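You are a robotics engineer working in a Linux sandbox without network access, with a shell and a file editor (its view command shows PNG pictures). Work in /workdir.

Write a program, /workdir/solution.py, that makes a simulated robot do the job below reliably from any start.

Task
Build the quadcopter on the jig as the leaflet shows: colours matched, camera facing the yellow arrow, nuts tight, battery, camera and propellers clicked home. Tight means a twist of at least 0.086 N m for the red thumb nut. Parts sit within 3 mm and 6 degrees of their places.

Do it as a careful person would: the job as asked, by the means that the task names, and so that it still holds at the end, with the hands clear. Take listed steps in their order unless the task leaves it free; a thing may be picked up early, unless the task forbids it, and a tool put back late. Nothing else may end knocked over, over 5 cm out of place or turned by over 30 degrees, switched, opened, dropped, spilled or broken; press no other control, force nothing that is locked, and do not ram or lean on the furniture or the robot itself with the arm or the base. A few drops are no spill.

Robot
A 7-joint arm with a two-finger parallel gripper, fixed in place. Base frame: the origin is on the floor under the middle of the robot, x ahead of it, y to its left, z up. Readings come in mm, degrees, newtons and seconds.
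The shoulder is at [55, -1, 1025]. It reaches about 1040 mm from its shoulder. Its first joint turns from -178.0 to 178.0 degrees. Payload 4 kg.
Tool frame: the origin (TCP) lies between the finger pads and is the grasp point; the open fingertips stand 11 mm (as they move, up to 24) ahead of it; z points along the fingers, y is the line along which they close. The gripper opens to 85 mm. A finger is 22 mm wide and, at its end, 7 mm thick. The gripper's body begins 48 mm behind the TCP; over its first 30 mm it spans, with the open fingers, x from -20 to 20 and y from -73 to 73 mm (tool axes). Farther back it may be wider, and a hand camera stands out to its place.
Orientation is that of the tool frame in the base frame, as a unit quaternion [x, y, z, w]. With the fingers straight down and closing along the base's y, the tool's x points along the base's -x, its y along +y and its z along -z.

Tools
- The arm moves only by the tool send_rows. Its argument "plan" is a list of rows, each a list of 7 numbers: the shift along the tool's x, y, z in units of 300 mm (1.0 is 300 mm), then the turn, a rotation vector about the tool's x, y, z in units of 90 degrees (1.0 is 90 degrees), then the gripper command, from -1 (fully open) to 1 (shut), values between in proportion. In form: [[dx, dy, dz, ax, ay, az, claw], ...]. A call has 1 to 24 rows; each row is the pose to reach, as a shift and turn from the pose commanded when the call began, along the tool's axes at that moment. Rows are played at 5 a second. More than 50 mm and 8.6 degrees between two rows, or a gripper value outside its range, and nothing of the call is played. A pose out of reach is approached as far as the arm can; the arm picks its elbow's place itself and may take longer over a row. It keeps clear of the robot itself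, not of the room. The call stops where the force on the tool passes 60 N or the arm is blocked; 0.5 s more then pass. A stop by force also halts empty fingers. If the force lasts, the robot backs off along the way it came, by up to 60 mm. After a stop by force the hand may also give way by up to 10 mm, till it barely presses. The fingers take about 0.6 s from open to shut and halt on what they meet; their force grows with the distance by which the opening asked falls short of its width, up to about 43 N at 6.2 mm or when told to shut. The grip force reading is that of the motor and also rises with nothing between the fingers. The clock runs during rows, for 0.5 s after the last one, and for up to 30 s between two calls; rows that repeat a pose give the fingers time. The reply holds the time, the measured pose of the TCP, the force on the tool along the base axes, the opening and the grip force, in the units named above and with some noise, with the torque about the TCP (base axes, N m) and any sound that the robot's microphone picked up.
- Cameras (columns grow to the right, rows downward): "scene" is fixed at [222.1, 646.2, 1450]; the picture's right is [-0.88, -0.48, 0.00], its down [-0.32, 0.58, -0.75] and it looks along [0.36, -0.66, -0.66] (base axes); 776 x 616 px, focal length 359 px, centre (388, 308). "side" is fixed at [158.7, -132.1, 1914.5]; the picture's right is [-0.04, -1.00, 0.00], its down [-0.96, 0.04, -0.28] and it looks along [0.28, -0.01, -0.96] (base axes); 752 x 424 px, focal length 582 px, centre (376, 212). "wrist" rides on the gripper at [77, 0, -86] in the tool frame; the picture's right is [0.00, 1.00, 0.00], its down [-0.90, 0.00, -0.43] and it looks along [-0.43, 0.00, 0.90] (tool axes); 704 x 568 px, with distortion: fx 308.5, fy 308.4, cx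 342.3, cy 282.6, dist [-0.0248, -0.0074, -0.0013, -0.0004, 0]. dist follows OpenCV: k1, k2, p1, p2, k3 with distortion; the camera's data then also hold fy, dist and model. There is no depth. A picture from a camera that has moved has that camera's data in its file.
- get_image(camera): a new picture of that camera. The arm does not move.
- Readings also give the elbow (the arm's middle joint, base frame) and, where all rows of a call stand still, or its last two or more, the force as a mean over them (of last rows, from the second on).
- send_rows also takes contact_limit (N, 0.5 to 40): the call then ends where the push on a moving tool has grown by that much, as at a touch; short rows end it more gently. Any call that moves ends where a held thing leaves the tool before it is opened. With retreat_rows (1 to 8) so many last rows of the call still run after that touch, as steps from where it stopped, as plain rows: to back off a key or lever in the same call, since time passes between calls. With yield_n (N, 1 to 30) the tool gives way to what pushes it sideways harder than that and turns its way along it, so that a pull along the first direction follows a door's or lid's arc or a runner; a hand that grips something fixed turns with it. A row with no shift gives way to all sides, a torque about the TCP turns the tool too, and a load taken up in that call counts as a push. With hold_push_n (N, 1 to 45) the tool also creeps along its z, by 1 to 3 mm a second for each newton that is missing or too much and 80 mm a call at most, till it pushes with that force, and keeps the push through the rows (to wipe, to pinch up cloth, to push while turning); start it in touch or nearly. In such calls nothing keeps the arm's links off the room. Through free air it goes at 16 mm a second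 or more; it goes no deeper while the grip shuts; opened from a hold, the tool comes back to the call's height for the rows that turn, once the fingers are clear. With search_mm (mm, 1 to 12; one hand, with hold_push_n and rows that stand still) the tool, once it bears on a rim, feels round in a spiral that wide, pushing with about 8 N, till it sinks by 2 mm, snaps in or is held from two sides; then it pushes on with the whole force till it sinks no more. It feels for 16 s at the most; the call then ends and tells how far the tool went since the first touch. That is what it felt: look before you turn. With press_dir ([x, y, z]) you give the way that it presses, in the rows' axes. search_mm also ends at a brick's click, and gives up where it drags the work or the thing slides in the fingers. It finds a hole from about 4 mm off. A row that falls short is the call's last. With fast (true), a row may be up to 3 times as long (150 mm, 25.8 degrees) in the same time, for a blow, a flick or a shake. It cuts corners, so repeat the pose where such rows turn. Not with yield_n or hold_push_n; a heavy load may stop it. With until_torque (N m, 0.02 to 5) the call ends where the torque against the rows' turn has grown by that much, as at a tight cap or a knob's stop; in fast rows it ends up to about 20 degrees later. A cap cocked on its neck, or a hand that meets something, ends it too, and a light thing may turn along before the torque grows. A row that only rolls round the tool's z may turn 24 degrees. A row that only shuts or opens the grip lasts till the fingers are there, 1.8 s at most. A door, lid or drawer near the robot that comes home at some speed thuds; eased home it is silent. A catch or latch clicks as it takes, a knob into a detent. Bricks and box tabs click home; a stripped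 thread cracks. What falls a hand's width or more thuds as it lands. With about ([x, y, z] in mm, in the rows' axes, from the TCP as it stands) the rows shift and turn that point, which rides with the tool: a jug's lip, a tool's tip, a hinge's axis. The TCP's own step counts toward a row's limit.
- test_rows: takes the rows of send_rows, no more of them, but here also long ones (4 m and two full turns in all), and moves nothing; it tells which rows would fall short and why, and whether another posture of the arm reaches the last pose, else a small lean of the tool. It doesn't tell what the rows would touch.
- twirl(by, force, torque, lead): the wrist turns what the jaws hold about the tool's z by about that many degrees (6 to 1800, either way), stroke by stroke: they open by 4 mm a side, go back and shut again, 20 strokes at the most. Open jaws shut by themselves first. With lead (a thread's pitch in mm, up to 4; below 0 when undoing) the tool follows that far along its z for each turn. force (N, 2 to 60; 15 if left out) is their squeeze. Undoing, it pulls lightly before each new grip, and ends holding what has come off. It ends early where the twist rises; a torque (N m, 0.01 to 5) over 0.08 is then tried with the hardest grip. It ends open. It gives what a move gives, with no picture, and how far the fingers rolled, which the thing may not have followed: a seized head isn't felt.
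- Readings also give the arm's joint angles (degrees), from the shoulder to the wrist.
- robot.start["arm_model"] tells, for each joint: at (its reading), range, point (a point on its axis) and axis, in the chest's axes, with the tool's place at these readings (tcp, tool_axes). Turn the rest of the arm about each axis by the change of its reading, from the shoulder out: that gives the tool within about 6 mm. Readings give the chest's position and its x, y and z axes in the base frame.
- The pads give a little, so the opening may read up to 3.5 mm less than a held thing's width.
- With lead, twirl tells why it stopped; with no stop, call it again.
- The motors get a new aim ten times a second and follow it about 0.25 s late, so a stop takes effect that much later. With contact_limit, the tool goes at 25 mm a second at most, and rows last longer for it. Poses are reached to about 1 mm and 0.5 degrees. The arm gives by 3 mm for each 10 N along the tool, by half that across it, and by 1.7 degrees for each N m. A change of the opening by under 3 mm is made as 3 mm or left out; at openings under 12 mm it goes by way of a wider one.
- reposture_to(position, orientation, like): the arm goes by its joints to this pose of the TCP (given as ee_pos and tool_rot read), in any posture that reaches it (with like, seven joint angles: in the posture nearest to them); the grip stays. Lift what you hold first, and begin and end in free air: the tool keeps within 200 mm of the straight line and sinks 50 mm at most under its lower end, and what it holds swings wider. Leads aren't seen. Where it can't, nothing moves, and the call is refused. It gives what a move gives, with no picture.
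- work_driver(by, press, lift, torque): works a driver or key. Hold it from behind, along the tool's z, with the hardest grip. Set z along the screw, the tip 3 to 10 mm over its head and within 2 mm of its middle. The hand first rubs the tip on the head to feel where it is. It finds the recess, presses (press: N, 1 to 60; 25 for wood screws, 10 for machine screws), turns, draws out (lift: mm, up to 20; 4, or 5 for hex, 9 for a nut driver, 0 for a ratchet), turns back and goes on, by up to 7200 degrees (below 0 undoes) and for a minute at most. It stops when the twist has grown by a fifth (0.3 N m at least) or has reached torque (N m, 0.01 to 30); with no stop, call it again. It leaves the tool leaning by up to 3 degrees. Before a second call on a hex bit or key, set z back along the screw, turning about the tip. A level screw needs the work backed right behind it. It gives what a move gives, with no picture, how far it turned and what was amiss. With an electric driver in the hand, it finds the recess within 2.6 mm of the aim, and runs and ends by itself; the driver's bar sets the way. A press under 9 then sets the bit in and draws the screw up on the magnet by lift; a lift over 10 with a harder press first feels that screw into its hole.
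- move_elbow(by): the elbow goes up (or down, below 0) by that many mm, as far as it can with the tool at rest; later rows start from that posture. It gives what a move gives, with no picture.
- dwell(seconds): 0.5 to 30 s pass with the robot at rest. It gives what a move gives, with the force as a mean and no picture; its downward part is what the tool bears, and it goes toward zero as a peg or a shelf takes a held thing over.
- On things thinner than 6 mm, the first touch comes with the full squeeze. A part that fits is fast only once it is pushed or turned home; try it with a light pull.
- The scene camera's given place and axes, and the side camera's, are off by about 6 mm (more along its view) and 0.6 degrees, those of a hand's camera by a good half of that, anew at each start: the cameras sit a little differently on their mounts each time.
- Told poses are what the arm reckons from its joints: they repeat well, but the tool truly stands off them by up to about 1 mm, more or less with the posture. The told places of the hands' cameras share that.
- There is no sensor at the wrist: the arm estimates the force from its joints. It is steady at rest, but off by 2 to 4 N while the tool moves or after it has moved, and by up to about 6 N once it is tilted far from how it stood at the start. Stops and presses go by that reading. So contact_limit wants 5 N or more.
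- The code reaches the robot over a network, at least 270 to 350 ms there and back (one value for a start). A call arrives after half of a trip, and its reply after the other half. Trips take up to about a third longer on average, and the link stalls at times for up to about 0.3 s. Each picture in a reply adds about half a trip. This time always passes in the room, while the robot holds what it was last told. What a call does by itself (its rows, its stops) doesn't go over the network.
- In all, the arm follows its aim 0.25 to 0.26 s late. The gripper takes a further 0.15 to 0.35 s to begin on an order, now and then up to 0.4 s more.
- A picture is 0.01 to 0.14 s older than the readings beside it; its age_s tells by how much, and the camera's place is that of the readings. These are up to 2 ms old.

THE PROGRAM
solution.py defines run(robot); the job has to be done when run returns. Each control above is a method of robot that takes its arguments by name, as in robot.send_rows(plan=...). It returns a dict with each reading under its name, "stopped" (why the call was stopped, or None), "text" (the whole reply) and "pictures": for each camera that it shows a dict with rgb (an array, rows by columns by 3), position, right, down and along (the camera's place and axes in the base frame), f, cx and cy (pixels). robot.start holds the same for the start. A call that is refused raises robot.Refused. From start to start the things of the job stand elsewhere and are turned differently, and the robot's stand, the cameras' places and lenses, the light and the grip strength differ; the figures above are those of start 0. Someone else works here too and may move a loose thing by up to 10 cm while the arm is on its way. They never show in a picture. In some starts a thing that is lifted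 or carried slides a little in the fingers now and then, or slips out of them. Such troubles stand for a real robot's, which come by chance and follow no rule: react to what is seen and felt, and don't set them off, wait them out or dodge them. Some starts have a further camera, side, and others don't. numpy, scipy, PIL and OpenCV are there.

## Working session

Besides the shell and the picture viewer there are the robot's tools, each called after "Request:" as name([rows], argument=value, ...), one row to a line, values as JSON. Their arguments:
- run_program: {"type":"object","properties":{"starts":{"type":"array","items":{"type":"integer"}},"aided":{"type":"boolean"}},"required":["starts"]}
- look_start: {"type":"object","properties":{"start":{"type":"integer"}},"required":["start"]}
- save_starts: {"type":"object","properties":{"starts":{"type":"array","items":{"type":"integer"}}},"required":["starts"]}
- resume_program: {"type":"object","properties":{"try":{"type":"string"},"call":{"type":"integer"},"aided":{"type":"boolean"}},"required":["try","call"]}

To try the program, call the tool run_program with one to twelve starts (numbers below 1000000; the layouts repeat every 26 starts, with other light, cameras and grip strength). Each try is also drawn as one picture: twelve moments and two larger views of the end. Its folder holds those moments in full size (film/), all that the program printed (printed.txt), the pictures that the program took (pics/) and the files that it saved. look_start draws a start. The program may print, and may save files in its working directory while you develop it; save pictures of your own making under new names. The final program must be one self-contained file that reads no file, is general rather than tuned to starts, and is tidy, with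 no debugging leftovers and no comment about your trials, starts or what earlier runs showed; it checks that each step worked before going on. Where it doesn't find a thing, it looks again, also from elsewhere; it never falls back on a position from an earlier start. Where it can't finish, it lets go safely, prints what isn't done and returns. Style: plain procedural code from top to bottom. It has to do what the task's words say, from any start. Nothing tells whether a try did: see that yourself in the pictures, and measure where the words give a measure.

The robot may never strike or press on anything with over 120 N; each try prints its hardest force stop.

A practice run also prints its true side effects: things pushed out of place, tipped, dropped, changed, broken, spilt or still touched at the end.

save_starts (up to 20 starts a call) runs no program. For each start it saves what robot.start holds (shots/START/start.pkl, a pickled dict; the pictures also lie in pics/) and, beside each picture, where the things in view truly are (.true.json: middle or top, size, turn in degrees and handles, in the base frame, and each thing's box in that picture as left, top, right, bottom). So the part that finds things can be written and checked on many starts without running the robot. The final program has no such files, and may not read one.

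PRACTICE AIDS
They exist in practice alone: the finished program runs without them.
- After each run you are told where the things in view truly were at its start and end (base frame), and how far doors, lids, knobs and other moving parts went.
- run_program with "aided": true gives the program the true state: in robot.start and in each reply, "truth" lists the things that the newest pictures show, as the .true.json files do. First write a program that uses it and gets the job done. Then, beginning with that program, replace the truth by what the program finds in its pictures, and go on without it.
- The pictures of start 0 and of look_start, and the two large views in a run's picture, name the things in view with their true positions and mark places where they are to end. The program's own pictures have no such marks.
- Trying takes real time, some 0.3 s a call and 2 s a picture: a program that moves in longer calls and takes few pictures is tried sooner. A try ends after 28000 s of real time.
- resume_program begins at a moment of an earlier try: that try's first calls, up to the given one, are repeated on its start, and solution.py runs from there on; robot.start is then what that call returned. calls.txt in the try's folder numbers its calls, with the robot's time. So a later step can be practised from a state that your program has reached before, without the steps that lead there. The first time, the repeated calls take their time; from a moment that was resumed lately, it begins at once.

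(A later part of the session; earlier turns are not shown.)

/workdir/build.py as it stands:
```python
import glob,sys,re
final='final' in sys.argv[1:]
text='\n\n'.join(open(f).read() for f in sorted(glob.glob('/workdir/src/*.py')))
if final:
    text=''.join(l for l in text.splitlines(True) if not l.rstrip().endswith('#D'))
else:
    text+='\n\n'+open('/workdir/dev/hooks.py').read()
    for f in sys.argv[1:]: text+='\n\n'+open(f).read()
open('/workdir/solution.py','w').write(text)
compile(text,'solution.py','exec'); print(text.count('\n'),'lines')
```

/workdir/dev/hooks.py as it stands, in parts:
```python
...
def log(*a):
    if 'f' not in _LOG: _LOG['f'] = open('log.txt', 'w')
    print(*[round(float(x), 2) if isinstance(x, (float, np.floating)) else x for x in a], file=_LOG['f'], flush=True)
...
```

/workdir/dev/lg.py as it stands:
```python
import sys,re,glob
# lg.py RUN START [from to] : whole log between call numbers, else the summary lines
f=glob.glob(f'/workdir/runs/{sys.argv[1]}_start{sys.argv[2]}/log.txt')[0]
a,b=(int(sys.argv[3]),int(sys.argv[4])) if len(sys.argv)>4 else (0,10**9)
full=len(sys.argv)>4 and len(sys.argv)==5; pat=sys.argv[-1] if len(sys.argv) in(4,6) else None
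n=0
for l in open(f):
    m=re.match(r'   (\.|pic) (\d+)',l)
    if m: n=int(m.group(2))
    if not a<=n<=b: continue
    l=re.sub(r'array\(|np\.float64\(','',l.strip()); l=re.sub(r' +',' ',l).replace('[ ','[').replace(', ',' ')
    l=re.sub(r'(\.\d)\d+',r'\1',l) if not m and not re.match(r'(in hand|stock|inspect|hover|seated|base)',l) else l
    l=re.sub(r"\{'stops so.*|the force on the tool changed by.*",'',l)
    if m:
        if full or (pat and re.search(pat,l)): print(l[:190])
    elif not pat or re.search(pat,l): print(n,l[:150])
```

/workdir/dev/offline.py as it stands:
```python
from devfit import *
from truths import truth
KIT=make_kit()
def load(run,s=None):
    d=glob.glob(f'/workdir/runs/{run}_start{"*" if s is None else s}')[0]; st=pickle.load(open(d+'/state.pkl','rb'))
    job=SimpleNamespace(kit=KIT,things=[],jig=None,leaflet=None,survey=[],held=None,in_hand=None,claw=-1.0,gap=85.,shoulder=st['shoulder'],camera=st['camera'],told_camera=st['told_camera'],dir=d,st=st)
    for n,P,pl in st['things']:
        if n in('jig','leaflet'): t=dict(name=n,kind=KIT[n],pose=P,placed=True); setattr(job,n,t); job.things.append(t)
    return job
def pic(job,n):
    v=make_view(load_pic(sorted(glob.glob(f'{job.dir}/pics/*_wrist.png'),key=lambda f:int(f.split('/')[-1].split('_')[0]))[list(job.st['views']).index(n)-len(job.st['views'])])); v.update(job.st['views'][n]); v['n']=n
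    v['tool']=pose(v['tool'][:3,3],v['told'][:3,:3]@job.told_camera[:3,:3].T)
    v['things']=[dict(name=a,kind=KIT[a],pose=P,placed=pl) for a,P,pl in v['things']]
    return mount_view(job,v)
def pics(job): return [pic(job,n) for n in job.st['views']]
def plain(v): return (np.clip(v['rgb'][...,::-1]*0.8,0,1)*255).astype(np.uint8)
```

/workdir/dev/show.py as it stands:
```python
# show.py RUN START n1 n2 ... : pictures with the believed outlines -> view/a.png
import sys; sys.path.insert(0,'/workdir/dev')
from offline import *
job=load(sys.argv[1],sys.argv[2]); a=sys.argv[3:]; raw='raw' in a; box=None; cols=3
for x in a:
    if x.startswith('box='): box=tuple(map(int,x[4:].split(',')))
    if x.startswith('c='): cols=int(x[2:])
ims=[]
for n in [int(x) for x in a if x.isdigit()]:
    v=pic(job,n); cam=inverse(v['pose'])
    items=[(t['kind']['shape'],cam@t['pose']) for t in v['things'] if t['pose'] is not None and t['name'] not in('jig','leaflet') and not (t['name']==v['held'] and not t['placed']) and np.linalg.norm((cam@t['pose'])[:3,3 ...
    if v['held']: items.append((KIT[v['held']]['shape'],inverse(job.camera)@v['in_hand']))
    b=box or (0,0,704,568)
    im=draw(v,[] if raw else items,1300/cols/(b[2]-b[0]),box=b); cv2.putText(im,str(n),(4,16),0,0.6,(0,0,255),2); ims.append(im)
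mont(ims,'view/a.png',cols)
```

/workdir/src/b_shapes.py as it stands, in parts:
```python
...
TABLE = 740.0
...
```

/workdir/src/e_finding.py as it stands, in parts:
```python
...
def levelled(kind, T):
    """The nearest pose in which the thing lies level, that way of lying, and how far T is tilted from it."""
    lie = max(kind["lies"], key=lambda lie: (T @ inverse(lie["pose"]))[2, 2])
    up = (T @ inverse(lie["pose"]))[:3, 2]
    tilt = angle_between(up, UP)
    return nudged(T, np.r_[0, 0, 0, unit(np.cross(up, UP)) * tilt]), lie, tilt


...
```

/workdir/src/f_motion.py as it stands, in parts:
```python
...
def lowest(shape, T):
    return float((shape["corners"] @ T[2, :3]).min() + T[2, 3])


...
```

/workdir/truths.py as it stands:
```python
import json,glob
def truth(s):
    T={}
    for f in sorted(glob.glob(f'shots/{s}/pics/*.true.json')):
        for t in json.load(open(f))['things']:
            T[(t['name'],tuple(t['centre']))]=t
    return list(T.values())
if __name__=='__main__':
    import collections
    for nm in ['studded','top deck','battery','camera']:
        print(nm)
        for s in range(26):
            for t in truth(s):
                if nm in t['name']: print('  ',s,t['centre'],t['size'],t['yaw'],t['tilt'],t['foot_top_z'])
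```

View /workdir/runs/018_start26/film.png

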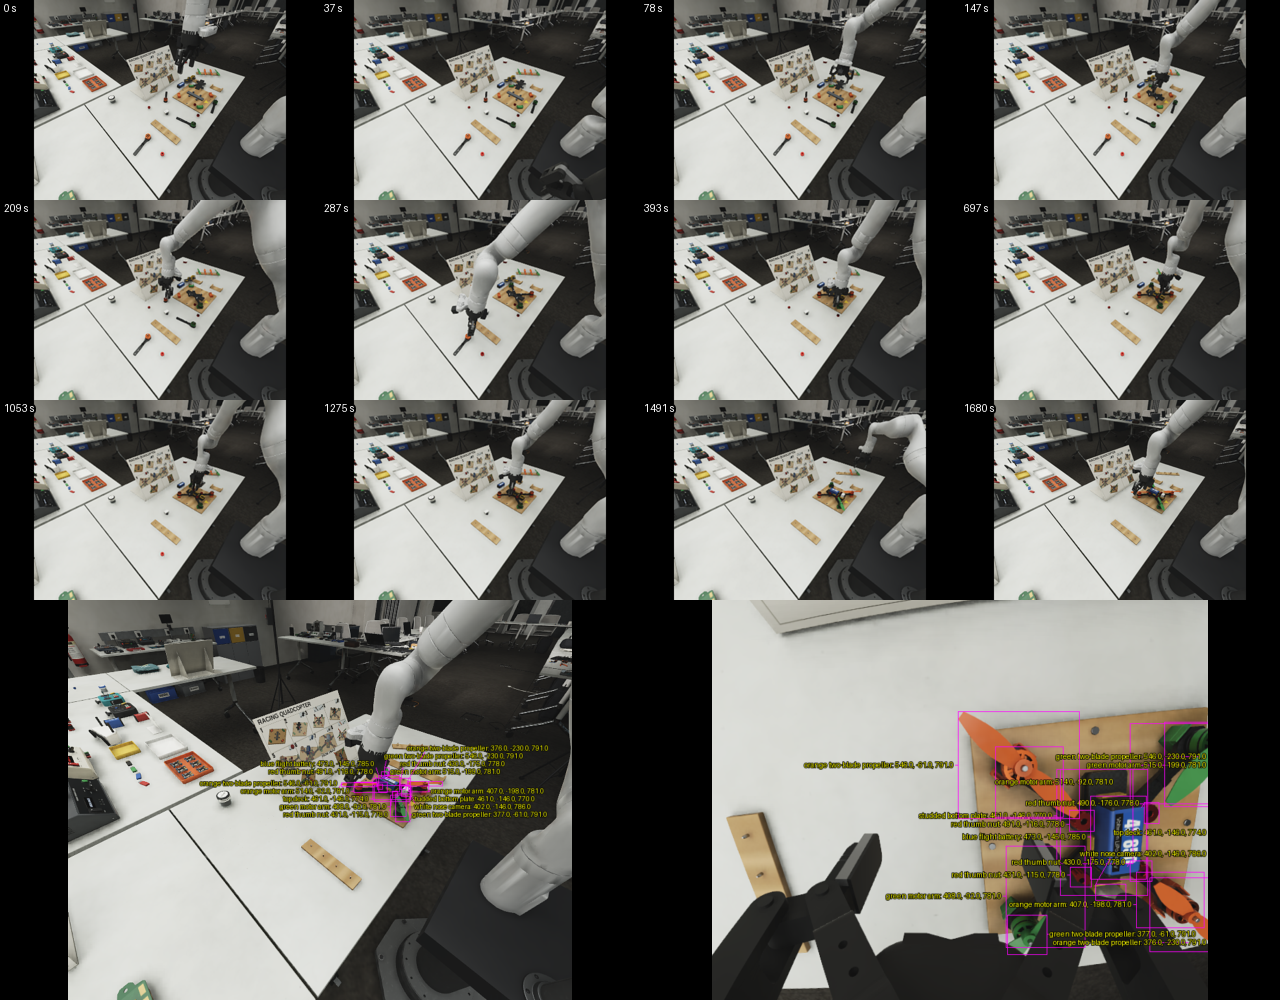

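```bash
cd /workdir && cp solution.py dev/solution_018.py && python dev/lg.py 018 26 'hold|lowered|searched|TROUBLE|seated|base|check|STEP|twirled' | cut -c1-110 | tail -75
```

```text
181 seated orange arm 0.64 [0.35 0.19 -1.14 0.01 0.01 -0.46]
181 STEP 5 orange arm (132 150)
195 hold deck 0.5 [0.1 0.0 0. -0. -0.0 0.6] 289
200 base plate 0.91 [-0.09 -0.12 -0. -0. 0. -0.01]
202 lowered deck [0.1 -0.1 0.2 0.0 0.1 -0.3]
209 seated deck 0.53 [0.6 -0.57 0.09 0.24 0.54 -0.48]
209 STEP 6 deck (173 154)
221 hold nut 0.9 [-0.4 0. -0. 0. 0. 0. ] 26
225 base deck 0.66 [0.35 -0.44 0. -0. -0. 0.01]
227 lowered nut [-0.4 0.5 3.8 0.1 -0.0 -0.0]
239 twirled 2172.0 the twist at the wrist rose to the torque asked for
245 seated nut 0.53 [-0.62 0.48 -1.08 0.01 0.01 -1.23]
245 STEP 7 nut (552 158)
257 hold nut 0.6 [-0.2 -0. -0. -0. 0. 0. ] 30
262 base deck 0.46 [0.38 0.66 0. -0. -0. 0.02]
264 lowered nut [-1.0 0.0 4.1 -0.0 0.0 -0.0]
277 twirled 2205.0 the twist at the wrist rose to the torque asked for
283 seated nut 0.62 [-0.97 0.1 -0.58 0.01 0.01 0.51]
283 STEP 8 nut (898 170)
295 hold nut 0.7 [0.2 0.0 0. 0. -0. 0. ] 26
299 base deck 0.5 [-0.09 0.29 0. -0. 0. -0.01]
301 lowered nut [1.2 -0.4 8.5 -0.3 0.0 0.3 ]
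302 searched nut [-1.1 0.8 4.1 0.0 0.4 -0.3]
311 twirled 2138.0 the twist at the wrist rose to the torque asked for
317 seated nut 0.73 [-0.71 -0.46 -1.61 0.01 0.01 1.15]
317 STEP 9 nut (1272 173)
329 hold nut 0.5 [0.2 -0. 0. -0. 0. -0. ] 24
333 base deck 0.73 [-0.13 -0.6 0. 0. -0. -0. ]
335 lowered nut [-0.0 0.1 4.8 -0.0 -0.0 0.2 ]
347 twirled 2181.0 the twist at the wrist rose to the torque asked for
353 seated nut 0.7 [-0.15 -0.09 -1.26 0.01 0.01 -0.95]
353 STEP 10 nut (1605 175)
365 hold battery 0.7 [-0.1 0.0 0. 0. 0. 0.0] 118
369 base deck 0.62 [0.25 -0.08 0. 0. -0. 0.01]
371 lowered battery [0.2 0.3 2.8 -0.0 -0.1 -0.0]
381 seated battery 0.62 [-0.22 -0.05 0.63 0.01 0.01 0. ]
381 STEP 11 battery (1659 177)
395 hold camera 0.5 [0.1 -0.0 0. 0. -0. -0.0] 35
399 base deck 0.25 [0.12 0.14 0. 0. 0. -0.01]
401 lowered camera [0.2 0.1 2.3 0.1 0.0 0.1]
411 seated camera 0.72 [-0.04 -0. 0.57 0.01 0.01 1.08]
411 STEP 12 camera (1718 180)
423 hold green propeller 0.7 [-0.2 0.0 0. 0. -0. -0.1] 94
427 base green arm 0.33 [-0.33 -0.35 -0. 0. -0. -0. ]
429 lowered green propeller [0.2 0.2 2.7 -0.0 -0.1 -0.3]
439 seated green propeller 0.86 [0.27 -0.24 0.64 0.01 0.01 -0.09]
439 STEP 13 green propeller (1780 182)
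451 hold orange propeller 0.8 [-0.2 0.0 0. -0. 0. 0.6] 98
456 base orange arm 0.21 [0.22 -0.21 0. 0. 0. -0. ]
458 lowered orange propeller [0.5 0.4 2.0 -0.4 -0.3 -0.1 ]
468 seated orange propeller 0.89 [0.99 0.23 0.23 0.01 0.01 0.13]
468 STEP 14 orange propeller (1835 183)
480 hold green propeller 0.7 [-0.1 0.0 0. 0. 0. -0.9 ] 93
484 base green arm 0.15 [-0.04 -0.02 0. 0. -0. -0. ]
486 lowered green propeller [-0.4 0.7 0.9 -0.0 -0.0 -0.0]
499 seated green propeller 0.85 [-0.57 0.36 1.6 0.01 0.01 -0.4 ]
499 TROUBLE the green propeller isn't home
. 501 set_gap<look_at<check_work 1536.4 [484.1 -261.8 858.6] F [1.0 2.2 0.1] gap 84.9 0.0 q [-31 31 3 105 -6 3
505 check deck 0.4 0.4 [0.0 0.0 0.1 0.0 0.0 0. ]
517 hold green propeller 0.7 [0.2 -0.0 -0. -0. 0. -1.2] 92
521 base green arm 0.2 [0.09 0.07 -0. -0. 0. 0. ]
523 lowered green propeller [0.3 0.3 1.7 0.0 0.0 -0.0]
535 seated green propeller 0.83 [0.02 0.19 0.74 0.01 0.01 -0.1 ]
535 STEP 15 green propeller (2014 188)
547 hold orange propeller 0.7 [-0.0 -0. -0. -0. -0. 1.3] 84
551 base orange arm 0.05 [-0.01 0.03 -0. -0. 0. 0. ]
551 TROUBLE the orange arm isn't seen in its place
. 560 set_gap<look_at<check_work 1626.3 [502.9 41.9 824.4] F [0.1 1.2 0.8] gap 85.2 0.1 q [-5 34 -12 108 8 35 
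564 check orange arm 0.4 0.4 [-0.2 -0.2 -0.2 0.0 0.0 -0.1]
564 check deck 0.4 0.4 [-0.0 0. 0.5 0.0 0.0 -0.0]
576 hold orange propeller 0.9 [0.3 0.0 -0. 0. 0. 0.4] 100
580 base orange arm 0.3 [-0.18 0.14 0. -0. -0. 0.01]
582 lowered orange propeller [-0.3 -0.0 1.2 -0.1 -0.1 0.0]
592 seated orange propeller 0.85 [-0.79 -0.31 -0.37 0.01 0.01 0.34]
592 STEP 16 orange propeller (2105 192)
```

```bash
cd /workdir && python dev/lg.py 018 26 485 494 | cut -c1-250; python dev/lg.py 018 26 522 530| cut -c1-250; grep -h "heard" runs/018_*/log.txt | sed -E 's/ +/ /g' | awk '{print $2,$3,$9,$10,$11,$NF}' | head -40; python dev/show.py 018 26 484 551 580 box=140,130,560,480
```

```text
. 485 move<lower_onto 1507.3 [544.9 -230.9 829.5] F [-0.8 0.3 2.0] gap 12.3 48.4 q [-17 41 12 91 -9 44 -14]
. 486 feel_to<lower_onto 1509.6 [545.8 -230.0 812.0] F [0.5 1.6 2.0] gap 12.0 48.5 q [-17 42 12 91 -9 42 -14] stopped in row 6: touch
486 lowered green propeller [-0.4 0.7 0.9 -0.0 -0.0 -0.0]
. 487 press<click_home<fit_part 1512.4 [546.0 -229.9 811.7] F [-1.5 3.9 11.9] gap 12.0 48.9 q [-17 42 12 91 -9 42 -14]
. 488 press<click_home<fit_part 1515.2 [546.0 -229.9 811.6] F [-4.8 5.3 22.2] gap 12.0 48.9 q [-17 43 12 91 -9 42 -14]
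. 489 press<click_home<fit_part 1518.0 [546.0 -229.9 811.5] F [-8.4 7.0 34.1] gap 12.0 49.1 q [-17 43 12 91 -9 42 -14]
. 490 press<click_home<fit_part 1520.9 [546.0 -230.0 811.5] F [-11.7 8.8 44.7] gap 12.0 48.6 q [-17 43 12 91 -9 42 -14]
. 491 ease_off<click_home<fit_part 1522.5 [546.0 -230.0 811.7] F [-0.1 2.8 6.9] gap 12.0 48.9 q [-17 42 12 91 -9 42 -14]
. 492 ease_off<click_home<fit_part 1524.1 [545.5 -230.1 811.8] F [1.9 3.4 1.8] gap 12.0 48.7 q [-17 42 12 91 -9 42 -14]
. 493 set_gap<let_go<fit_part 1525.6 [545.1 -230.6 811.8] F [1.1 1.5 0.9] gap 23.1 0.1 q [-17 42 12 91 -9 42 -14]
. 494 move<let_go 1526.6 [543.3 -228.2 852.1] F [0.1 1.8 1.4] gap 23.1 0.1 q [-16 38 13 90 -8 47 -14]
. 522 move<lower_onto 1565.2 [546.2 -231.4 827.7] F [-0.6 1.0 1.3] gap 12.3 48.4 q [-20 44 10 85 -9 52 -14]
. 523 feel_to<lower_onto 1567.4 [546.3 -230.7 812.0] F [-0.5 1.1 2.6] gap 12.3 49.2 q [-20 45 10 85 -9 50 -14] stopped in row 6: touch
523 lowered green propeller [0.3 0.3 1.7 0.0 0.0 -0.0]
. 524 press<click_home<fit_part 1570.2 [546.7 -230.7 811.8] F [-2.1 3.1 12.0] gap 12.3 49.0 q [-20 45 10 85 -9 50 -13]
. 525 press<click_home<fit_part 1573.0 [546.8 -230.7 811.5] F [-5.2 4.5 20.8] gap 12.3 48.6 q [-20 45 10 85 -9 50 -13]
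. 526 press<click_home<fit_part 1575.9 [546.6 -230.2 810.7] F [-8.6 6.3 33.0] gap 12.3 48.1 q [-20 45 10 85 -9 50 -13] {'heard': 'snap'}
. 527 ease_off<click_home<fit_part 1577.5 [546.6 -230.2 810.7] F [0.3 2.1 5.5] gap 12.3 48.9 q [-20 45 10 85 -9 50 -13]
. 528 ease_off<click_home<fit_part 1579.1 [545.8 -230.3 810.9] F [0.6 3.0 -0.6] gap 12.3 49.0 q [-20 45 10 86 -9 50 -13]
. 529 set_gap<let_go<fit_part 1580.5 [546.5 -231.2 812.1] F [0.4 1.8 0.4] gap 23.1 0.2 q [-20 45 10 85 -9 50 -13]
. 530 move<let_go 1581.7 [546.1 -231.7 852.1] F [0.0 2.2 -0.9] gap 23.1 0.0 q [-20 42 10 83 -8 56 -14]
373 press<click_home<fit_part [-4.1, 2.3, 20.9] 'snap'}
403 press<click_home<fit_part [-3.1, 2.1, 20.4] 'snap'}
431 press<click_home<fit_part [-2.1, 3.2, 22.6] 'snap'}
460 press<click_home<fit_part [-3.9, 4.1, 21.0] 'snap'}
526 press<click_home<fit_part [-8.6, 6.3, 33.0] 'snap'}
584 press<click_home<fit_part [-6.3, 1.8, 20.9] 'snap'}
375 press<click_home<fit_part [-5.3, -3.8, 20.7] 'snap'}
428 press<click_home<fit_part [-3.5, -3.9, 32.7] 'snap'}
456 press<click_home<fit_part [-0.5, -1.3, 12.0] 'snap'}
487 press<click_home<fit_part [-8.3, -5.5, 33.3] 'snap'}
517 press<click_home<fit_part [-5.4, -6.1, 34.0] 'snap'}
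548 press<click_home<fit_part [-4.8, -3.2, 22.5] 'snap'}
533 press<click_home<fit_part [-8.7, 1.3, 21.3] 'snap'}
565 press<click_home<fit_part [-5.7, 1.9, 32.1] 'snap'}
595 press<click_home<fit_part [-6.6, 1.5, 32.8] 'snap'}
596 ease_off<click_home<fit_part [-1.0, 0.2, 0.4] 'pop'}
625 press<click_home<fit_part [-6.0, 4.7, 32.3] 'snap'}
653 press<click_home<fit_part [-5.8, 2.0, 21.7] 'snap'}
742 press<click_home<fit_part [-7.7, 0.4, 31.9] 'snap'}
420 press<click_home<fit_part [-2.1, -1.5, 22.0] 'snap'}
454 press<click_home<fit_part [-4.4, -2.6, 33.9] 'snap'}
483 press<click_home<fit_part [-1.0, -5.1, 32.1] 'snap'}
513 press<click_home<fit_part [-0.5, 1.5, 22.2] 'snap'}
542 press<click_home<fit_part [-7.7, -5.3, 32.9] 'snap'}
544 ease_off<click_home<fit_part [2.7, 1.0, 4.8] 'pop'}
573 press<click_home<fit_part [-1.5, -4.4, 21.7] 'snap'}
```

```bash
cd /workdir && python dev/lg.py 018 41 592 599 | cut -c1-200; python dev/lg.py 018 50 539 547| cut -c1-200;  python dev/lg.py 018 27 484 491| cut -c1-200; python dev/lg.py 018 27 425 431| cut -c1-200
```

```text
. 592 feel_to<lower_onto 1737.7 [374.5 40.4 811.7] F [-2.2 0.7 2.9] gap 12.5 43.7 q [15 25 10 129 -9 26 -44] stopped in row 6: touch
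592 lowered green propeller [0.5 0.4 1.7 -0.0 0.0 -0.0]
. 593 press<click_home<fit_part 1740.7 [375.3 40.1 811.4] F [-3.3 0.6 12.2] gap 12.5 43.9 q [14 26 9 129 -10 26 -43]
. 594 press<click_home<fit_part 1743.6 [375.5 39.9 811.2] F [-4.5 2.0 22.2] gap 12.5 43.8 q [14 26 9 129 -10 25 -43]
. 595 press<click_home<fit_part 1746.6 [375.2 40.0 810.4] F [-6.6 1.5 32.8] gap 12.5 44.2 q [14 26 9 129 -10 25 -43] {'heard': 'snap'}
. 596 ease_off<click_home<fit_part 1748.3 [374.2 39.4 814.5] F [-1.0 0.2 0.4] gap 12.5 44.4 q [14 25 10 129 -9 26 -43] {'heard': 'pop'}
. 597 set_gap<let_go<fit_part 1749.8 [374.2 39.4 814.6] F [-1.0 0.1 0.4] gap 23.8 0.1 q [14 25 10 129 -9 26 -43]
. 598 move<let_go 1751.1 [374.3 39.8 854.8] F [-1.2 0.5 -0.8] gap 23.8 0.1 q [16 19 12 127 -7 35 -46]
. 599 set_gap<look_at<sits 1753.0 [374.2 40.0 854.5] F [-1.1 0.3 -0.8] gap 84.6 0.0 q [16 19 12 127 -7 35 -46]
. 539 feel_to<lower_onto 1603.2 [619.0 294.6 811.3] F [2.3 -0.6 7.2] gap 12.4 38.2 q [35 56 16 60 -15 65 -21]
539 lowered green propeller [0.6 0.2 1.1 -0. -0.0 -0.0]
. 540 press<click_home<fit_part 1606.0 [619.1 294.8 811.1] F [-0.2 -2.4 13.2] gap 12.4 37.9 q [35 57 16 60 -15 65 -21]
. 541 press<click_home<fit_part 1608.8 [619.2 294.8 810.9] F [-3.9 -4.3 22.0] gap 12.4 37.7 q [35 57 16 60 -15 65 -21]
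. 542 press<click_home<fit_part 1611.7 [619.3 294.8 810.6] F [-7.7 -5.3 32.9] gap 12.4 38.0 q [35 57 16 60 -15 64 -21] {'heard': 'snap'}
. 543 ease_off<click_home<fit_part 1613.3 [619.3 294.8 810.6] F [0.8 -0.9 10.2] gap 12.4 38.1 q [35 56 16 60 -15 65 -21]
. 544 ease_off<click_home<fit_part 1615.0 [619.0 294.3 811.1] F [2.7 1.0 4.8] gap 12.4 38.0 q [35 56 16 61 -15 65 -21] {'heard': 'pop'}
. 545 ease_off<click_home<fit_part 1616.6 [618.8 294.1 812.2] F [2.0 2.1 2.5] gap 12.4 38.2 q [35 56 16 61 -15 65 -21]
. 546 set_gap<let_go<fit_part 1618.1 [618.8 294.0 812.2] F [1.8 2.0 2.4] gap 23.5 0.1 q [35 56 16 61 -15 65 -21]
. 547 move<let_go 1619.3 [618.6 294.5 852.6] F [4.5 0.6 0.9] gap 23.5 0.1 q [35 54 16 58 -14 70 -22]
. 484 press<lower_onto<fit_part 1518.8 [426.7 246.3 814.0] F [-0.8 0.0 0.2] gap 12.5 38.9 q [18 38 -23 105 22 42 37] stopped in row 10: it sank and bears again or is held from two sides; the
484 searched orange propeller [-1.1 2.8 4.4 -0.2 0.2 -0.0]
. 485 press<click_home<fit_part 1521.6 [427.1 246.3 813.8] F [-3.4 -1.8 12.2] gap 12.5 38.8 q [18 38 -23 104 22 42 37]
. 486 press<click_home<fit_part 1524.4 [427.3 246.0 813.4] F [-5.8 -3.7 22.0] gap 12.5 38.6 q [18 38 -23 105 22 42 37]
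. 487 press<click_home<fit_part 1527.2 [427.1 245.9 811.7] F [-8.3 -5.5 33.3] gap 12.5 38.5 q [18 38 -23 105 22 41 37] {'heard': 'snap'}
. 488 ease_off<click_home<fit_part 1528.8 [427.1 245.9 812.2] F [-1.1 0.9 -2.3] gap 12.5 38.7 q [18 38 -23 105 22 42 37]
. 489 set_gap<let_go<fit_part 1531.0 [427.1 246.0 812.1] F [-0.4 0.9 -0.3] gap 23.2 0.1 q [18 38 -23 105 22 42 37]
. 490 move<let_go 1532.0 [427.0 246.1 851.9] F [0.4 2.6 0.1] gap 23.2 0.0 q [16 34 -26 103 19 47 39]
. 491 set_gap<look_at<sits 1533.8 [427.0 246.3 851.4] F [0.4 2.6 0.1] gap 84.8 0.1 q [16 35 -25 102 19 48 39]
. 425 feel_to<lower_onto 1409.7 [399.3 310.0 807.0] F [0.7 1.3 1.3] gap 28.4 38.6 q [8 56 -12 90 -37 66 -38] stopped in row 4: touch
425 lowered camera [-0.1 0.7 2.4 0.1 0.3 -0.0]
. 426 press<click_home<fit_part 1412.5 [399.3 310.2 806.9] F [0.3 0.4 10.5] gap 28.4 39.1 q [8 56 -12 90 -37 66 -38]
. 427 press<click_home<fit_part 1415.3 [399.4 310.2 806.6] F [-0.9 -1.8 22.5] gap 28.4 38.8 q [8 57 -12 90 -37 66 -37]
. 428 press<click_home<fit_part 1418.1 [399.0 309.8 805.6] F [-3.5 -3.9 32.7] gap 28.4 38.4 q [8 57 -12 89 -37 67 -37] {'heard': 'snap'}
. 429 ease_off<click_home<fit_part 1419.7 [398.8 310.2 805.9] F [-1.4 2.9 0.0] gap 28.4 38.4 q [8 56 -12 90 -37 66 -38]
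. 430 set_gap<let_go<fit_part 1421.1 [399.3 309.6 805.7] F [0.2 0.3 0.0] gap 37.2 0.0 q [8 56 -12 90 -37 66 -38]
. 431 move<let_go 1422.3 [421.8 286.6 831.4] F [-0.2 1.9 -1.5] gap 37.2 0.0 q [6 55 -11 86 -35 72 -40]
```

View /workdir/view/a.png

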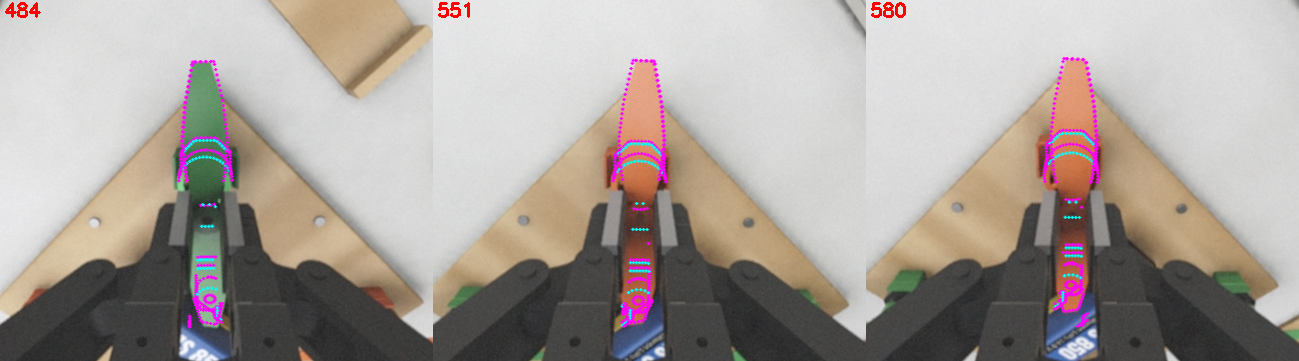

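```bash
cd /workdir && cat > dev/props.py <<'EOF'
import sys,re,glob
for f in sorted(glob.glob(f'/workdir/runs/{sys.argv[1]}_start*/log.txt')):
    L=[re.sub(r' +',' ',l.replace('[ ','[')).strip() for l in open(f)]; out=None; print(f.split('/')[-2])
    for i,l in enumerate(L):
        if re.match(r'plan .*'+sys.argv[2],l): plan=l[l.index(')')+1:].replace('np.float64','')
        if re.match(r'grip .*'+sys.argv[2],l):
            m=re.search(r'\[(.*?)\].*gap (\S+)',L[i-1]); out=f"  {l.split()[1]} {plan} gripz {m.group(1).split(', ')[2]} gap {m.group(2)} |"
        elif out and l.startswith('. ') and re.search(r'(feel_to<lower|press<)',l):
            m=re.search(r'\[(.*?)\] F \[(.*?)\]',l); out+=f" {m.group(1).split(', ')[2]}@{float(m.group(2).split(', ')[2]):.0f}"+('S' if 'snap' in l else '')+('s' if 'press<lower' in l else '')
        elif out and 'pop' in l: out+=' POP'
        elif out and l.startswith(('STEP','TROUBLE')): print(out, l[:40] if l[0]=='T' else ''); out=None
EOF
python dev/props.py 018 propeller
```

```text
018_start26
  green , 2.5, 5, 5, 0, (6.0), (0.0), 90) gripz 785.7 gap 12.0 | 813.6@2 813.2@12 812.3@23S 
  orange , 2.5, 5, 5, 0, (6.0), (0.0), 90) gripz 786.1 gap 12.0 | 813.6@3 813.3@13 812.4@21S 
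  green , 2.5, 5, 5, 0, (6.0), (0.0), 90) gripz 783.8 gap 12.3 | 812.0@2 811.7@12 811.6@22 811.5@34 811.5@45 TROUBLE the green propeller isn't home
  green , 2.5, 0, 0, 0, (7.0), (-0.0), 90) gripz 812.0 gap 12.3 | 812.0@3 811.8@12 811.5@21 810.7@33S 
  orange , 2.5, 5, 5, 0, (6.0), (0.0), 90) gripz 784.9 gap 12.3 | TROUBLE the orange arm isn't seen in its
  orange , 2.5, 0, 0, 0, (5.5), (0.0), -90) gripz 765.2 gap 12.3 | 813.3@2 812.3@11 811.4@21S 
018_start27
  green , 2.5, 0, 0, 0, (7.0), (-0.0), 90) gripz 784.4 gap 12.0 | 812.5@1 811.5@12S 
  orange , 2.5, 0, 0, 0, (7.0), (-0.0), 90) gripz 785.6 gap 12.5 | 825.2@-1 814.0@0s 813.8@12 813.4@22 811.7@33S 
  green , 2.5, 17, 5, 16, (6.0), (0.0), 90) gripz 784.7 gap 12.5 | 822.0@-1 812.3@7s 812.2@12 812.1@23 811.0@34S 
  orange , 2.5, 8, 0, 8, (6.0), (-0.0), 90) gripz 784.3 gap 12.7 | 812.8@-0 811.5@12 810.3@22S 
018_start41
  green , 2.5, 0, 0, 0, (7.0), (-0.0), 90) gripz 783.5 gap 12.5 | 811.7@3 811.4@12 811.2@22 810.4@33S POP 
  orange , 2.5, 0, 0, 0, (7.0), (-0.0), 90) gripz 784.3 gap 12.5 | 813.4@4 813.1@12 813.0@22 811.9@32S 
  green , 2.5, 0, 0, 0, (7.0), (-0.0), 90) gripz 783.9 gap 12.5 | 811.9@4 811.5@12 810.6@22S 
  orange , 2.5, 0, 0, 0, (7.0), (-0.0), 90) gripz 784.6 gap 12.5 | TROUBLE the orange arm isn't seen in its
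  orange , 2.5, 0, 0, 0, (6.5), (-0.0), 90) gripz 764.8 gap 12.1 | TROUBLE the orange arm isn't seen in its
  orange , 2.5, 0, 0, 0, (6.5), (0.0), -90) gripz 764.5 gap 12.5 | 812.3@4 811.9@12 811.8@21 810.6@32S 
018_start50
  green , 2.5, 13, 10, 8, (4.5), (-0.0), 90) gripz 786.7 gap 12.8 | 814.8@3 814.5@12 814.1@22 813.0@32S 
  orange , 2.5, 10, 10, 0, (5.0), (0.0), 90) gripz 786.5 gap 12.4 | 814.8@2 814.5@12 813.2@22S 
  green , 2.5, 0, 0, 0, (7.0), (-0.0), 90) gripz 783.1 gap 12.4 | 811.3@7 811.1@13 810.9@22 810.6@33S POP 
  orange , 2.5, 5, 5, 0, (6.0), (0.0), 90) gripz 784.8 gap 12.4 | 813.0@2 812.3@11 811.5@22S 
```

```bash
cd /workdir && cat > dev/track.py <<'EOF'
import sys,re,glob,numpy as np
R=[]
for f in sorted(glob.glob(f'/workdir/runs/{sys.argv[1]}_start*/log.txt')):
    L=[re.sub(r' +',' ',l.replace('[ ','[')).strip() for l in open(f)]
    P=lambda l: np.array(re.search(r'\[(.*?)\]',l).group(1).replace(',',' ').split(),float)
    for i,l in enumerate(L):
        if l.startswith('lowered'):
            off=P(l)[:3]; at=P(L[i-1])-off; prev=P(L[i-2])-at
            s=P(L[i+2])[:3] if L[i+2].startswith('searched') else None
            R.append(np.r_[prev[:2],off[:2]])
            if s is not None or np.linalg.norm(off[:2])>0.9: print(f.split('/')[-2],l[8:22],'before',prev[:2].round(1),'touch',off.round(1),'searched',s)
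R=np.array(R); print(len(R),'rms before',np.sqrt((R[:,:2]**2).sum(1).mean()).round(2),'at touch',np.sqrt((R[:,2:]**2).sum(1).mean()).round(2),'change',np.sqrt(((R[:,2:]-R[:,:2])**2).sum(1).mean()).round(2))
EOF
python dev/track.py 018; for s in 27 41 50; do echo == $s; python dev/lg.py 018 $s 'TROUBLE|^plan (nut|camera) [0-9]|^check|twirled' | cut -c1-110; done
```

```text
018_start26 nut [-1.08 0.0 before [-0.6  0.2] touch [-1.1  0.   4.2] searched None
018_start26 nut [1.22 -0.4 before [ 0.7 -0. ] touch [ 1.2 -0.4  8.5] searched [-1.18  0.85  4.1 ]
018_start27 nut [-0.95 -0. before [-0.6 -0.4] touch [-1.  -0.1  4.9] searched None
018_start27 nut [0.64 0.23 before [0.6 0.4] touch [0.6 0.2 8.4] searched [-1.56 -2.37  4.52]
018_start27 nut [0.43 0.94 before [0.5 0.9] touch [0.4 0.9 6.9] searched [-1.07  0.64  2.66]
018_start27 orange propell before [-0.1 -0.4] touch [ 0.6  0.1 15.7] searched [-1.12  2.87  4.46]
018_start27 green propelle before [0.2 0.1] touch [-0.1  0.7  9.7] searched [-2.26  0.31  0.04]
018_start41 nut [-1.02 0.2 before [ 0.1 -0.7] touch [-1.   0.2  4. ] searched None
018_start50 nut [-0.84 -0. before [-0.2  0.2] touch [-0.8 -0.8  4.9] searched None
65 rms before 0.62 at touch 0.61 change 0.69
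== 27
209 plan nut 0.8 416 ((0 0 2.3) 2.5 0 0 0 8.0) 4.0) 0)
237 twirled 2162.0 the twist at the wrist rose to the torque asked for
248 plan nut 0.8 601 ((0 0 2.3) 2.5 0 0 0 8.0) 4.0) -30)
275 twirled 2162.0 the twist at the wrist rose to the torque asked for
286 plan nut 6.4 1491 ((0 0 2.3) 0.5 20 20 0 6.7) 7.0) -45)
312 twirled 2162.0 the twist at the wrist rose to the torque asked for
323 plan nut 0.0 1290 ((0 0 2.3) 2.5 0 0 0 8.0) -0.0) 15)
349 twirled 2171.0 the twist at the wrist rose to the torque asked for
389 plan camera 0.7 1452 ((0 4.1 5.1) 2.5 0 0 0 12.0) 0.0) -90)
410 plan camera 8.5 1480 ((0 4.1 5.1) 2.5 40 50 0 5.4) 0.0) 90)
== 41
144 TROUBLE the green arm has slid in the fingers
193 plan nut 0.0 694 ((0 0 2.3) 2.5 0 0 0 8.0) -0.0) -60)
208 TROUBLE the nut was in the way
267 plan nut 1.3 -1 ((0 0 2.3) 2.5 4 5 0 8.0) 4.0) -60)
294 twirled 2201.0 the twist at the wrist rose to the torque asked for
305 plan nut 0.8 596 ((0 0 2.3) 2.5 0 0 0 8.0) -4.0) -75)
331 twirled 2162.0 the twist at the wrist rose to the torque asked for
342 plan nut 0.9 -1 ((0 0 2.3) 2.5 0 0 0 7.3) 0.0) 45)
362 plan nut 0.5 198 ((0 0 2.3) 2.5 0 0 0 6.7) 0.0) 45)
371 TROUBLE the nut slipped out of the fingers
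377 plan nut 0.2 198 ((0 0 2.3) 2.5 0 0 0 7.3) 0.0) 45)
398 plan nut 9.4 988 ((0 0 2.3) 0.5 50 40 0 4.7) -7.0) 90)
422 plan nut 9.3 1009 ((0 0 2.3) 0.5 45 45 0 4.0) 3.0) -90)
445 plan nut 0.0 1290 ((0 0 2.3) 2.5 0 0 0 8.0) -0.0) -45)
470 twirled 2202.0 the twist at the wrist rose to the torque asked for
481 plan nut 0.5 1348 ((0 0 2.3) 2.5 5 5 0 8.0) -0.0) -75)
506 twirled 2181.0 the twist at the wrist rose to the torque asked for
546 plan camera 8.5 1493 ((0 4.1 5.1) 2.5 40 50 0 5.4) 0.0) 90)
679 TROUBLE the orange arm isn't seen in its place
692 check deck 0.4 0.4 [0.0 -0.0 -0.0 -0. -0.0 0.0]
708 TROUBLE the orange arm isn't seen in its place
721 check camera 0.4 0.6 [2.0 -1.8 5.0 -0. -0.0 -0.0]
== 50
208 plan nut 9.4 1026 ((0 0 2.3) 0.5 45 45 0 4.0) 3.0) -90)
230 TROUBLE the battery was in the way
236 plan nut 9.1 944 ((0 0 2.3) 0.5 45 45 0 4.7) 3.0) -90)
258 plan nut 0.7 429 ((0 0 2.3) 2.5 0 0 0 8.0) 4.0) -60)
284 twirled 2171.0 the twist at the wrist rose to the torque asked for
295 plan nut 0.8 439 ((0 0 2.3) 2.5 0 0 0 8.0) -4.0) -15)
322 twirled 2162.0 the twist at the wrist rose to the torque asked for
333 plan nut 0.0 1280 ((0 0 2.3) 2.5 0 0 0 8.0) -0.0) -15)
358 twirled 2171.0 the twist at the wrist rose to the torque asked for
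369 plan nut 0.0 1300 ((0 0 2.3) 2.5 0 0 0 8.0) 0.0) 0)
394 twirled 2162.0 the twist at the wrist rose to the torque asked for
434 plan camera 7.8 1475 ((0 4.1 5.1) 2.5 55 35 0 6.5) -3.0) 90)
```

```bash
cd /workdir && python dev/lg.py 018 27 275 345 'hover|hold|in hand|base|lowered|searched|follow (deck|nut)|seated' | cut -c1-110; python dev/lg.py 018 27 440 520 'hover|hold|in hand|base|lowered|searched|follow (green|orange)|seated' | cut -c1-110;  python dev/lg.py 018 27 calib
```

```text
281 follow nut 0.8 [-1.0 -0.9 -0. ]
281 follow deck 0.7 [-0.5 -0.5 -0.2]
281 seated nut 0.89 [-0.33 -0.59 -0.79 0.03 -0.01 -0.23]
288 hover nut 1.0 [0.29 0.05 -1.24 0. 0. -0.43] [0.3 -0.01 -0. -0. 0. 0.03]
293 hold nut 0.7 [-0.1 0.0 -0. 0. 0. 0.0] 27
298 in hand nut 0.86 [0. -0. 0. -0. -0. -0.]
298 in hand nut 0.86 [-0. -0.01 0.02 -0. -0.35 -0.01]
298 in hand nut 0.82 [-0.03 -0.01 0.03 -0. -0.5 -0.02]
298 base deck 0.71 [-0.12 0.31 0. -0. 0. 0.06]
300 lowered nut [-0.4 -0.1 4.8 -0.0 0.1 0.1]
318 follow nut 0.8 [-0.7 -0.6 -0. ]
318 follow deck 0.7 [-0.1 -0.1 -0.0]
318 seated nut 0.83 [-0.55 -0.56 0.11 0.03 -0.01 -0.18]
325 hover nut 0.98 [-0.11 -0.01 -0.24 -0. -0. -0.9 ] [-0.14 -0.03 -0. 0. -0. -0.01]
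330 hold nut 0.6 [-0.6 0. -0. 0. -0. -0. ] 22
334 in hand nut 0.8 [-0. -0. -0. -0. -0. 0.]
334 in hand nut 0.8 [0.01 -0.01 -0.04 -0.01 -0.43 -0. ]
334 in hand nut 0.8 [0.01 -0.01 -0.04 -0.01 -0.42 -0. ]
334 base deck 0.86 [-0.07 -0.61 0. -0. -0. -0.01]
336 lowered nut [0.4 0.9 6.8 0.1 0.0 0.1]
337 searched nut [-1.0 0.6 2.6 -0.9 0.5 -0.0]
444 hover green propeller 0.83 [0.05 0.04 -0.11 -0. -0. -0.04] [0.12 0.03 -0.01 -0. 0. -0.1 ]
449 hold green propeller 0.6 [0.1 0.0 0. 0. 0. 0.2 ] 76
453 in hand green propeller 0.95 [-0. 0. -0. 0. -0. 0.]
453 in hand green propeller 0.96 [-0.08 0. -0.01 0. 0.03 0.05]
453 in hand green propeller 0.96 [-0.08 0. -0.01 0. 0.03 0.05]
453 base green arm 0.39 [-0.01 -0.46 0. 0. 0. -0.01]
455 lowered green propeller [0.4 0.5 2.5 0.1 -0.0 0.0]
464 follow green propeller 0.6 [0.0 -0.2 0.2]
464 follow green arm 0.4 [0.3 -0.8 0.1]
464 follow green arm 0.6 [-0.2 0.0 0.1]
464 follow orange arm 0.8 [-0.0 -0.2 0.0]
464 follow orange arm 0.9 [-0.2 0.0 0.0]
464 seated green propeller 0.83 [0.1 0.54 2.56 0.03 -0.01 0.27]
471 hover orange propeller 0.86 [0.19 -0.12 0.43 0. -0. 0.01] [0.11 0.01 -0.04 -0. -0. -0.01]
476 hold orange propeller 0.6 [0.4 -0.0 0. -0. -0. 0.1] 83
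481 in hand orange propeller 0.94 [-0. -0. -0. -0. -0. -0.]
481 in hand orange propeller 0.95 [-0. -0.01 -0.14 0. 0.06 -0.08]
481 in hand orange propeller 0.96 [-0.01 -0.01 -0.15 0. 0.07 -0.08]
481 base orange arm 0.5 [0.09 0.05 -0. -0. -0. -0. ]
483 lowered orange propeller [0.5 0.0 15.6 -0.1 -0.1 0.1]
484 searched orange propeller [-1.1 2.8 4.4 -0.2 0.2 -0.0]
495 follow orange propeller 0.8 [-0.5 1.2 0.3]
495 follow green arm 0.8 [-0.6 1.9 -0.1]
495 follow green arm 0.9 [0.1 0.6 -0.0]
495 follow orange arm 0.4 [-0.3 1.0 0.0]
495 follow orange arm 0.6 [-0.1 0.6 -0.0]
495 seated orange propeller 0.87 [-0.31 0.28 -0.69 0.03 -0.01 0.28]
502 hover green propeller 0.82 [-0.1 -0.01 -0.5 -0. -0. 0.06] [-0.27 0.27 0. -0. -0. 0.01]
507 hold green propeller 0.6 [0.5 0.0 0. 0. -0. -0.6] 98
511 in hand green propeller 0.98 [-0. 0. -0. -0. -0. 0.]
511 in hand green propeller 0.97 [-0.02 -0.01 -0.2 0. -0.21 0.06]
511 in hand green propeller 0.97 [-0.02 -0.01 -0.2 0. -0.21 0.06]
511 base green arm 0.25 [0. 0.08 0. -0. -0. 0. ]
513 lowered green propeller [-0.0 0.7 9.7 0.2 0.1 0.1]
514 searched green propeller [-2.2 0.3 0.0 0.5 -0.3 -1.2]
. 39 travel<look_from<calibrate 70.3 [434.4 357.4 880.8] F [0.3 0.8 -1.1] gap 85.3 0.0 q [36 38 -13 86 10 58 53]
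. 42 travel<look_from<calibrate 75.8 [440.8 367.0 880.6] F [-0.3 0.4 -0.1] gap 85.3 0.0 q [42 38 -3 83 2 58 124]
43 calibration 0.8 [-3.2 -4.2 -0.0 -0.0 0.0 0.0 -2.4 0.3 -4.6 -0.0 -0.1 -0.1] [0.4 0.3 0.4 0.0 0.0 0.0]
```

```bash
cd /workdir && cat > dev/zerr.py <<'EOF'
from offline import *
R={}
for d in sorted(glob.glob(f'/workdir/runs/{sys.argv[1]}_start*')):
    st=pickle.load(open(d+'/state.pkl','rb')); L=[re.sub(r' +',' ',l.replace('[ ','[')).strip() for l in open(d+'/log.txt')]
    P=lambda l: np.array(re.search(r'\[(.*?)\]',l).group(1).replace(',',' ').split(),float)
    z=None
    for i,l in enumerate(L):
        if l.startswith('hold'):
            v=st['views'][int(L[i-1].split()[1])]; T=v['tool']@v['in_hand']; name=v['held']; z=lowest(KIT[name]['shape'],T)-TABLE
            z-=min((0,9,20),key=lambda h:abs(h-z)); 
            if levelled(KIT[name],T)[2]>1.5: z=None
            r=np.linalg.norm(T[:2,3]-(60,0))
        if l.startswith('lowered') and z is not None:
            o=P(L[i+2])[2] if L[i+2].startswith('searched') else P(l)[2]
            R.setdefault(name.split()[-1],[]).append((z,o,r)); z=None
for k,v in R.items():
    v=np.array(v); print(k,len(v),'vision z',v[:,0].mean().round(2),v[:,0].std().round(2),'| touch',v[:,1].mean().round(2),v[:,1].std().round(2),'| with prior z',(v[:,1]+v[:,0]).mean().round(2),(v[:,1]+v[:,0]).std().round(2),'half',(v[:,1]+v[:,0]/2).std().round(2),'(other sign',(v[:,1]-v[:,0]).std().round(2),')')
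EOF
python dev/zerr.py 018
```

```text
arm 16 vision z -0.81 0.53 | touch 0.4 0.46 | with prior z -0.41 0.95 half 0.7 (other sign 0.27 )
nut 16 vision z -1.22 0.55 | touch 4.52 0.66 | with prior z 3.3 1.19 half 0.92 (other sign 0.24 )
battery 4 vision z -0.24 0.53 | touch 2.43 0.39 | with prior z 2.19 0.91 half 0.65 (other sign 0.21 )
camera 4 vision z -0.49 0.59 | touch 2.09 0.29 | with prior z 1.6 0.6 half 0.37 (other sign 0.7 )
propeller 14 vision z 1.29 7.21 | touch 2.02 0.85 | with prior z 3.31 7.29 half 3.73 (other sign 7.24 )
plate 1 vision z -4.0 0.0 | touch 0.15 0.0 | with prior z -3.85 0.0 half 0.0 (other sign 0.0 )
```

```bash
cd /workdir && cat > dev/zerr2.py <<'EOF'
from offline import *
for d in sorted(glob.glob(f'/workdir/runs/{sys.argv[1]}_start*')):
    st=pickle.load(open(d+'/state.pkl','rb')); L=[re.sub(r' +',' ',l.replace('[ ','[')).strip() for l in open(d+'/log.txt')]
    P=lambda l: np.array(re.search(r'\[(.*?)\]',l).group(1).replace(',',' ').split(),float)
    out=[]; se=[]
    for i,l in enumerate(L):
        if l.startswith('hold'):
            v=st['views'][int(L[i-1].split()[1])]; T=v['tool']@v['in_hand']; name=v['held']; z=lowest(KIT[name]['shape'],T)-TABLE
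            z-=min((0,9,20),key=lambda h:abs(h-z)); 
            if levelled(KIT[name],T)[2]<1.5 and abs(z)<3: out.append(f"{name.split()[-1][0]}{z:.1f}({np.linalg.norm(T[:2,3]-(60,0))/100:.1f})")
        if l.startswith('seated'): se.append(f"{l.split('[')[0].split()[-2][0]}{P(l)[2]:.1f}")
    print(d[-7:],' '.join(out)); print('     seated',' '.join(se))
EOF
python dev/zerr2.py 018
```

```text
start26 a-2.0(2.9) a-0.5(5.6) a-0.8(3.3) a-2.0(5.4) n-1.5(3.6) n-1.7(2.9) n-1.3(5.9) n-0.8(4.5) b0.4(5.9) c0.2(4.7) p0.2(7.4) p-0.1(7.3) p-1.9(7.3) p-1.2(7.3) p-1.5(4.5)
     seated p-0.6 a0.5 a0.5 a0.2 a-1.1 d0.1 n-1.1 n-0.6 n-1.6 n-1.3 b0.6 c0.6 p0.6 p0.2 p1.6 p0.7 p-0.4
start27 a-0.8(5.5) a-0.7(4.4) a-0.8(4.3) a-1.5(7.7) n-0.8(4.9) n-0.8(7.1) n-1.4(8.3) n-2.8(6.3) b-1.0(6.4) c-1.1(6.1) c-1.3(5.5) p-0.3(6.5) p1.4(7.0)
     seated p0.8 a1.2 a0.5 a1.2 a1.2 d0.2 n-0.2 n-0.8 n0.1 n-0.0 b1.5 c1.3 p2.6 p-0.7 p1.5 p-0.1
start41 a-0.7(4.8) a-0.4(3.1) a-1.3(5.6) a-0.6(4.2) n-1.5(4.7) a-0.1(6.1) n-1.0(3.6) n-1.6(6.0) n-1.1(3.4) n-1.5(5.6) n-0.7(5.7) n-0.3(5.6) n-0.8(4.5) n-1.3(5.5) n-1.0(7.3) b0.0(7.1) c-0.7(5.5) p-1.1(6.1) p-0.3(5.8) p-0.8(5.3) p-0.6(5.5) p-1.2(4.2) p-1.1(4.2)
     seated p0.5 a0.1 a0.7 a-0.4 a0.9 d-0.0 n-0.4 n-1.0 n-0.9 n-0.5 b0.7 c1.5 p-0.5 p0.7 p0.4 p1.1
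start50 a-0.7(3.7) a-0.6(4.8) a-0.5(7.9) a-0.5(7.0) b-0.2(6.0) n-0.6(5.7) n-0.4(6.0) n-0.8(5.6) n-1.5(5.9) n-0.7(6.4) b-0.4(4.8) c-0.2(7.0) p-0.5(7.5) p-1.7(6.8) p-1.3(7.2)
     seated p0.3 a0.3 a-1.3 a-0.1 a-0.3 d0.6 n-0.4 n-0.1 n-1.1 n-0.6 b0.3 c1.7 p0.7 p0.6 p1.7 p0.6
```

```bash
cd /workdir && cat truths.py; python - <<'EOF'
from truths import truth
import collections
R=collections.defaultdict(list)
for s in range(26):
    T=truth(s)
    for t in (T.values() if isinstance(T,dict) else T):
        R[t['name']].append((t['centre'][2] if 'centre' in t else None, t.get('tilt')))
for k,v in R.items(): print(k, sorted(collections.Counter(v).items(),key=str))
EOF
```

```text
import json,glob
def truth(s):
    T={}
    for f in sorted(glob.glob(f'shots/{s}/pics/*.true.json')):
        for t in json.load(open(f))['things']:
            T[(t['name'],tuple(t['centre']))]=t
    return list(T.values())
if __name__=='__main__':
    import collections
    for nm in ['studded','top deck','battery','camera']:
        print(nm)
        for s in range(26):
            for t in truth(s):
                if nm in t['name']: print('  ',s,t['centre'],t['size'],t['yaw'],t['tilt'],t['foot_top_z'])
studded bottom plate [((756.0, 7), 1), ((758.0, 8), 1), ((760.0, 10), 1), ((761.0, 12), 2), ((761.0, 9), 1), ((762.0, 10), 1), ((762.0, 9), 1), ((763.0, 11), 1), ((763.0, 13), 1), ((763.0, 15), 1), ((763.0, 17), 1), ((763.0, 5), 1), ((764.0, 13), 1), ((764.0, 16), 1), ((764.0, 17), 1), ((764.0, 6), 1), ((764.0, 7), 1), ((765.0, 14), 1), ((765.0, 20), 1), ((765.0, 5), 1), ((766.0, 10), 1), ((766.0, 6), 1), ((767.0, 0), 3)]
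green motor arm [((758.0, 0), 52)]
orange motor arm [((758.0, 0), 52)]
top deck [((746.0, 0), 2), ((749.0, 3), 1), ((751.0, 6), 1), ((752.0, 7), 1), ((752.0, 8), 1), ((753.0, 2), 1), ((757.0, 13), 1), ((758.0, 14), 1), ((758.0, 17), 1), ((759.0, 15), 1), ((760.0, 12), 1), ((760.0, 5), 2), ((760.0, 6), 1), ((761.0, 12), 1), ((761.0, 17), 1), ((762.0, 5), 1), ((763.0, 0), 8)]
red thumb nut [((747.0, 0), 86), ((747.0, 180), 1), ((748.0, 90), 1), ((755.0, 0), 2), ((756.0, 0), 14)]
blue flight battery [((753.0, 0), 26)]
white nose camera [((750.0, 90), 26)]
green two-blade propeller [((764.0, 0), 52)]
orange two-blade propeller [((764.0, 0), 52)]
```

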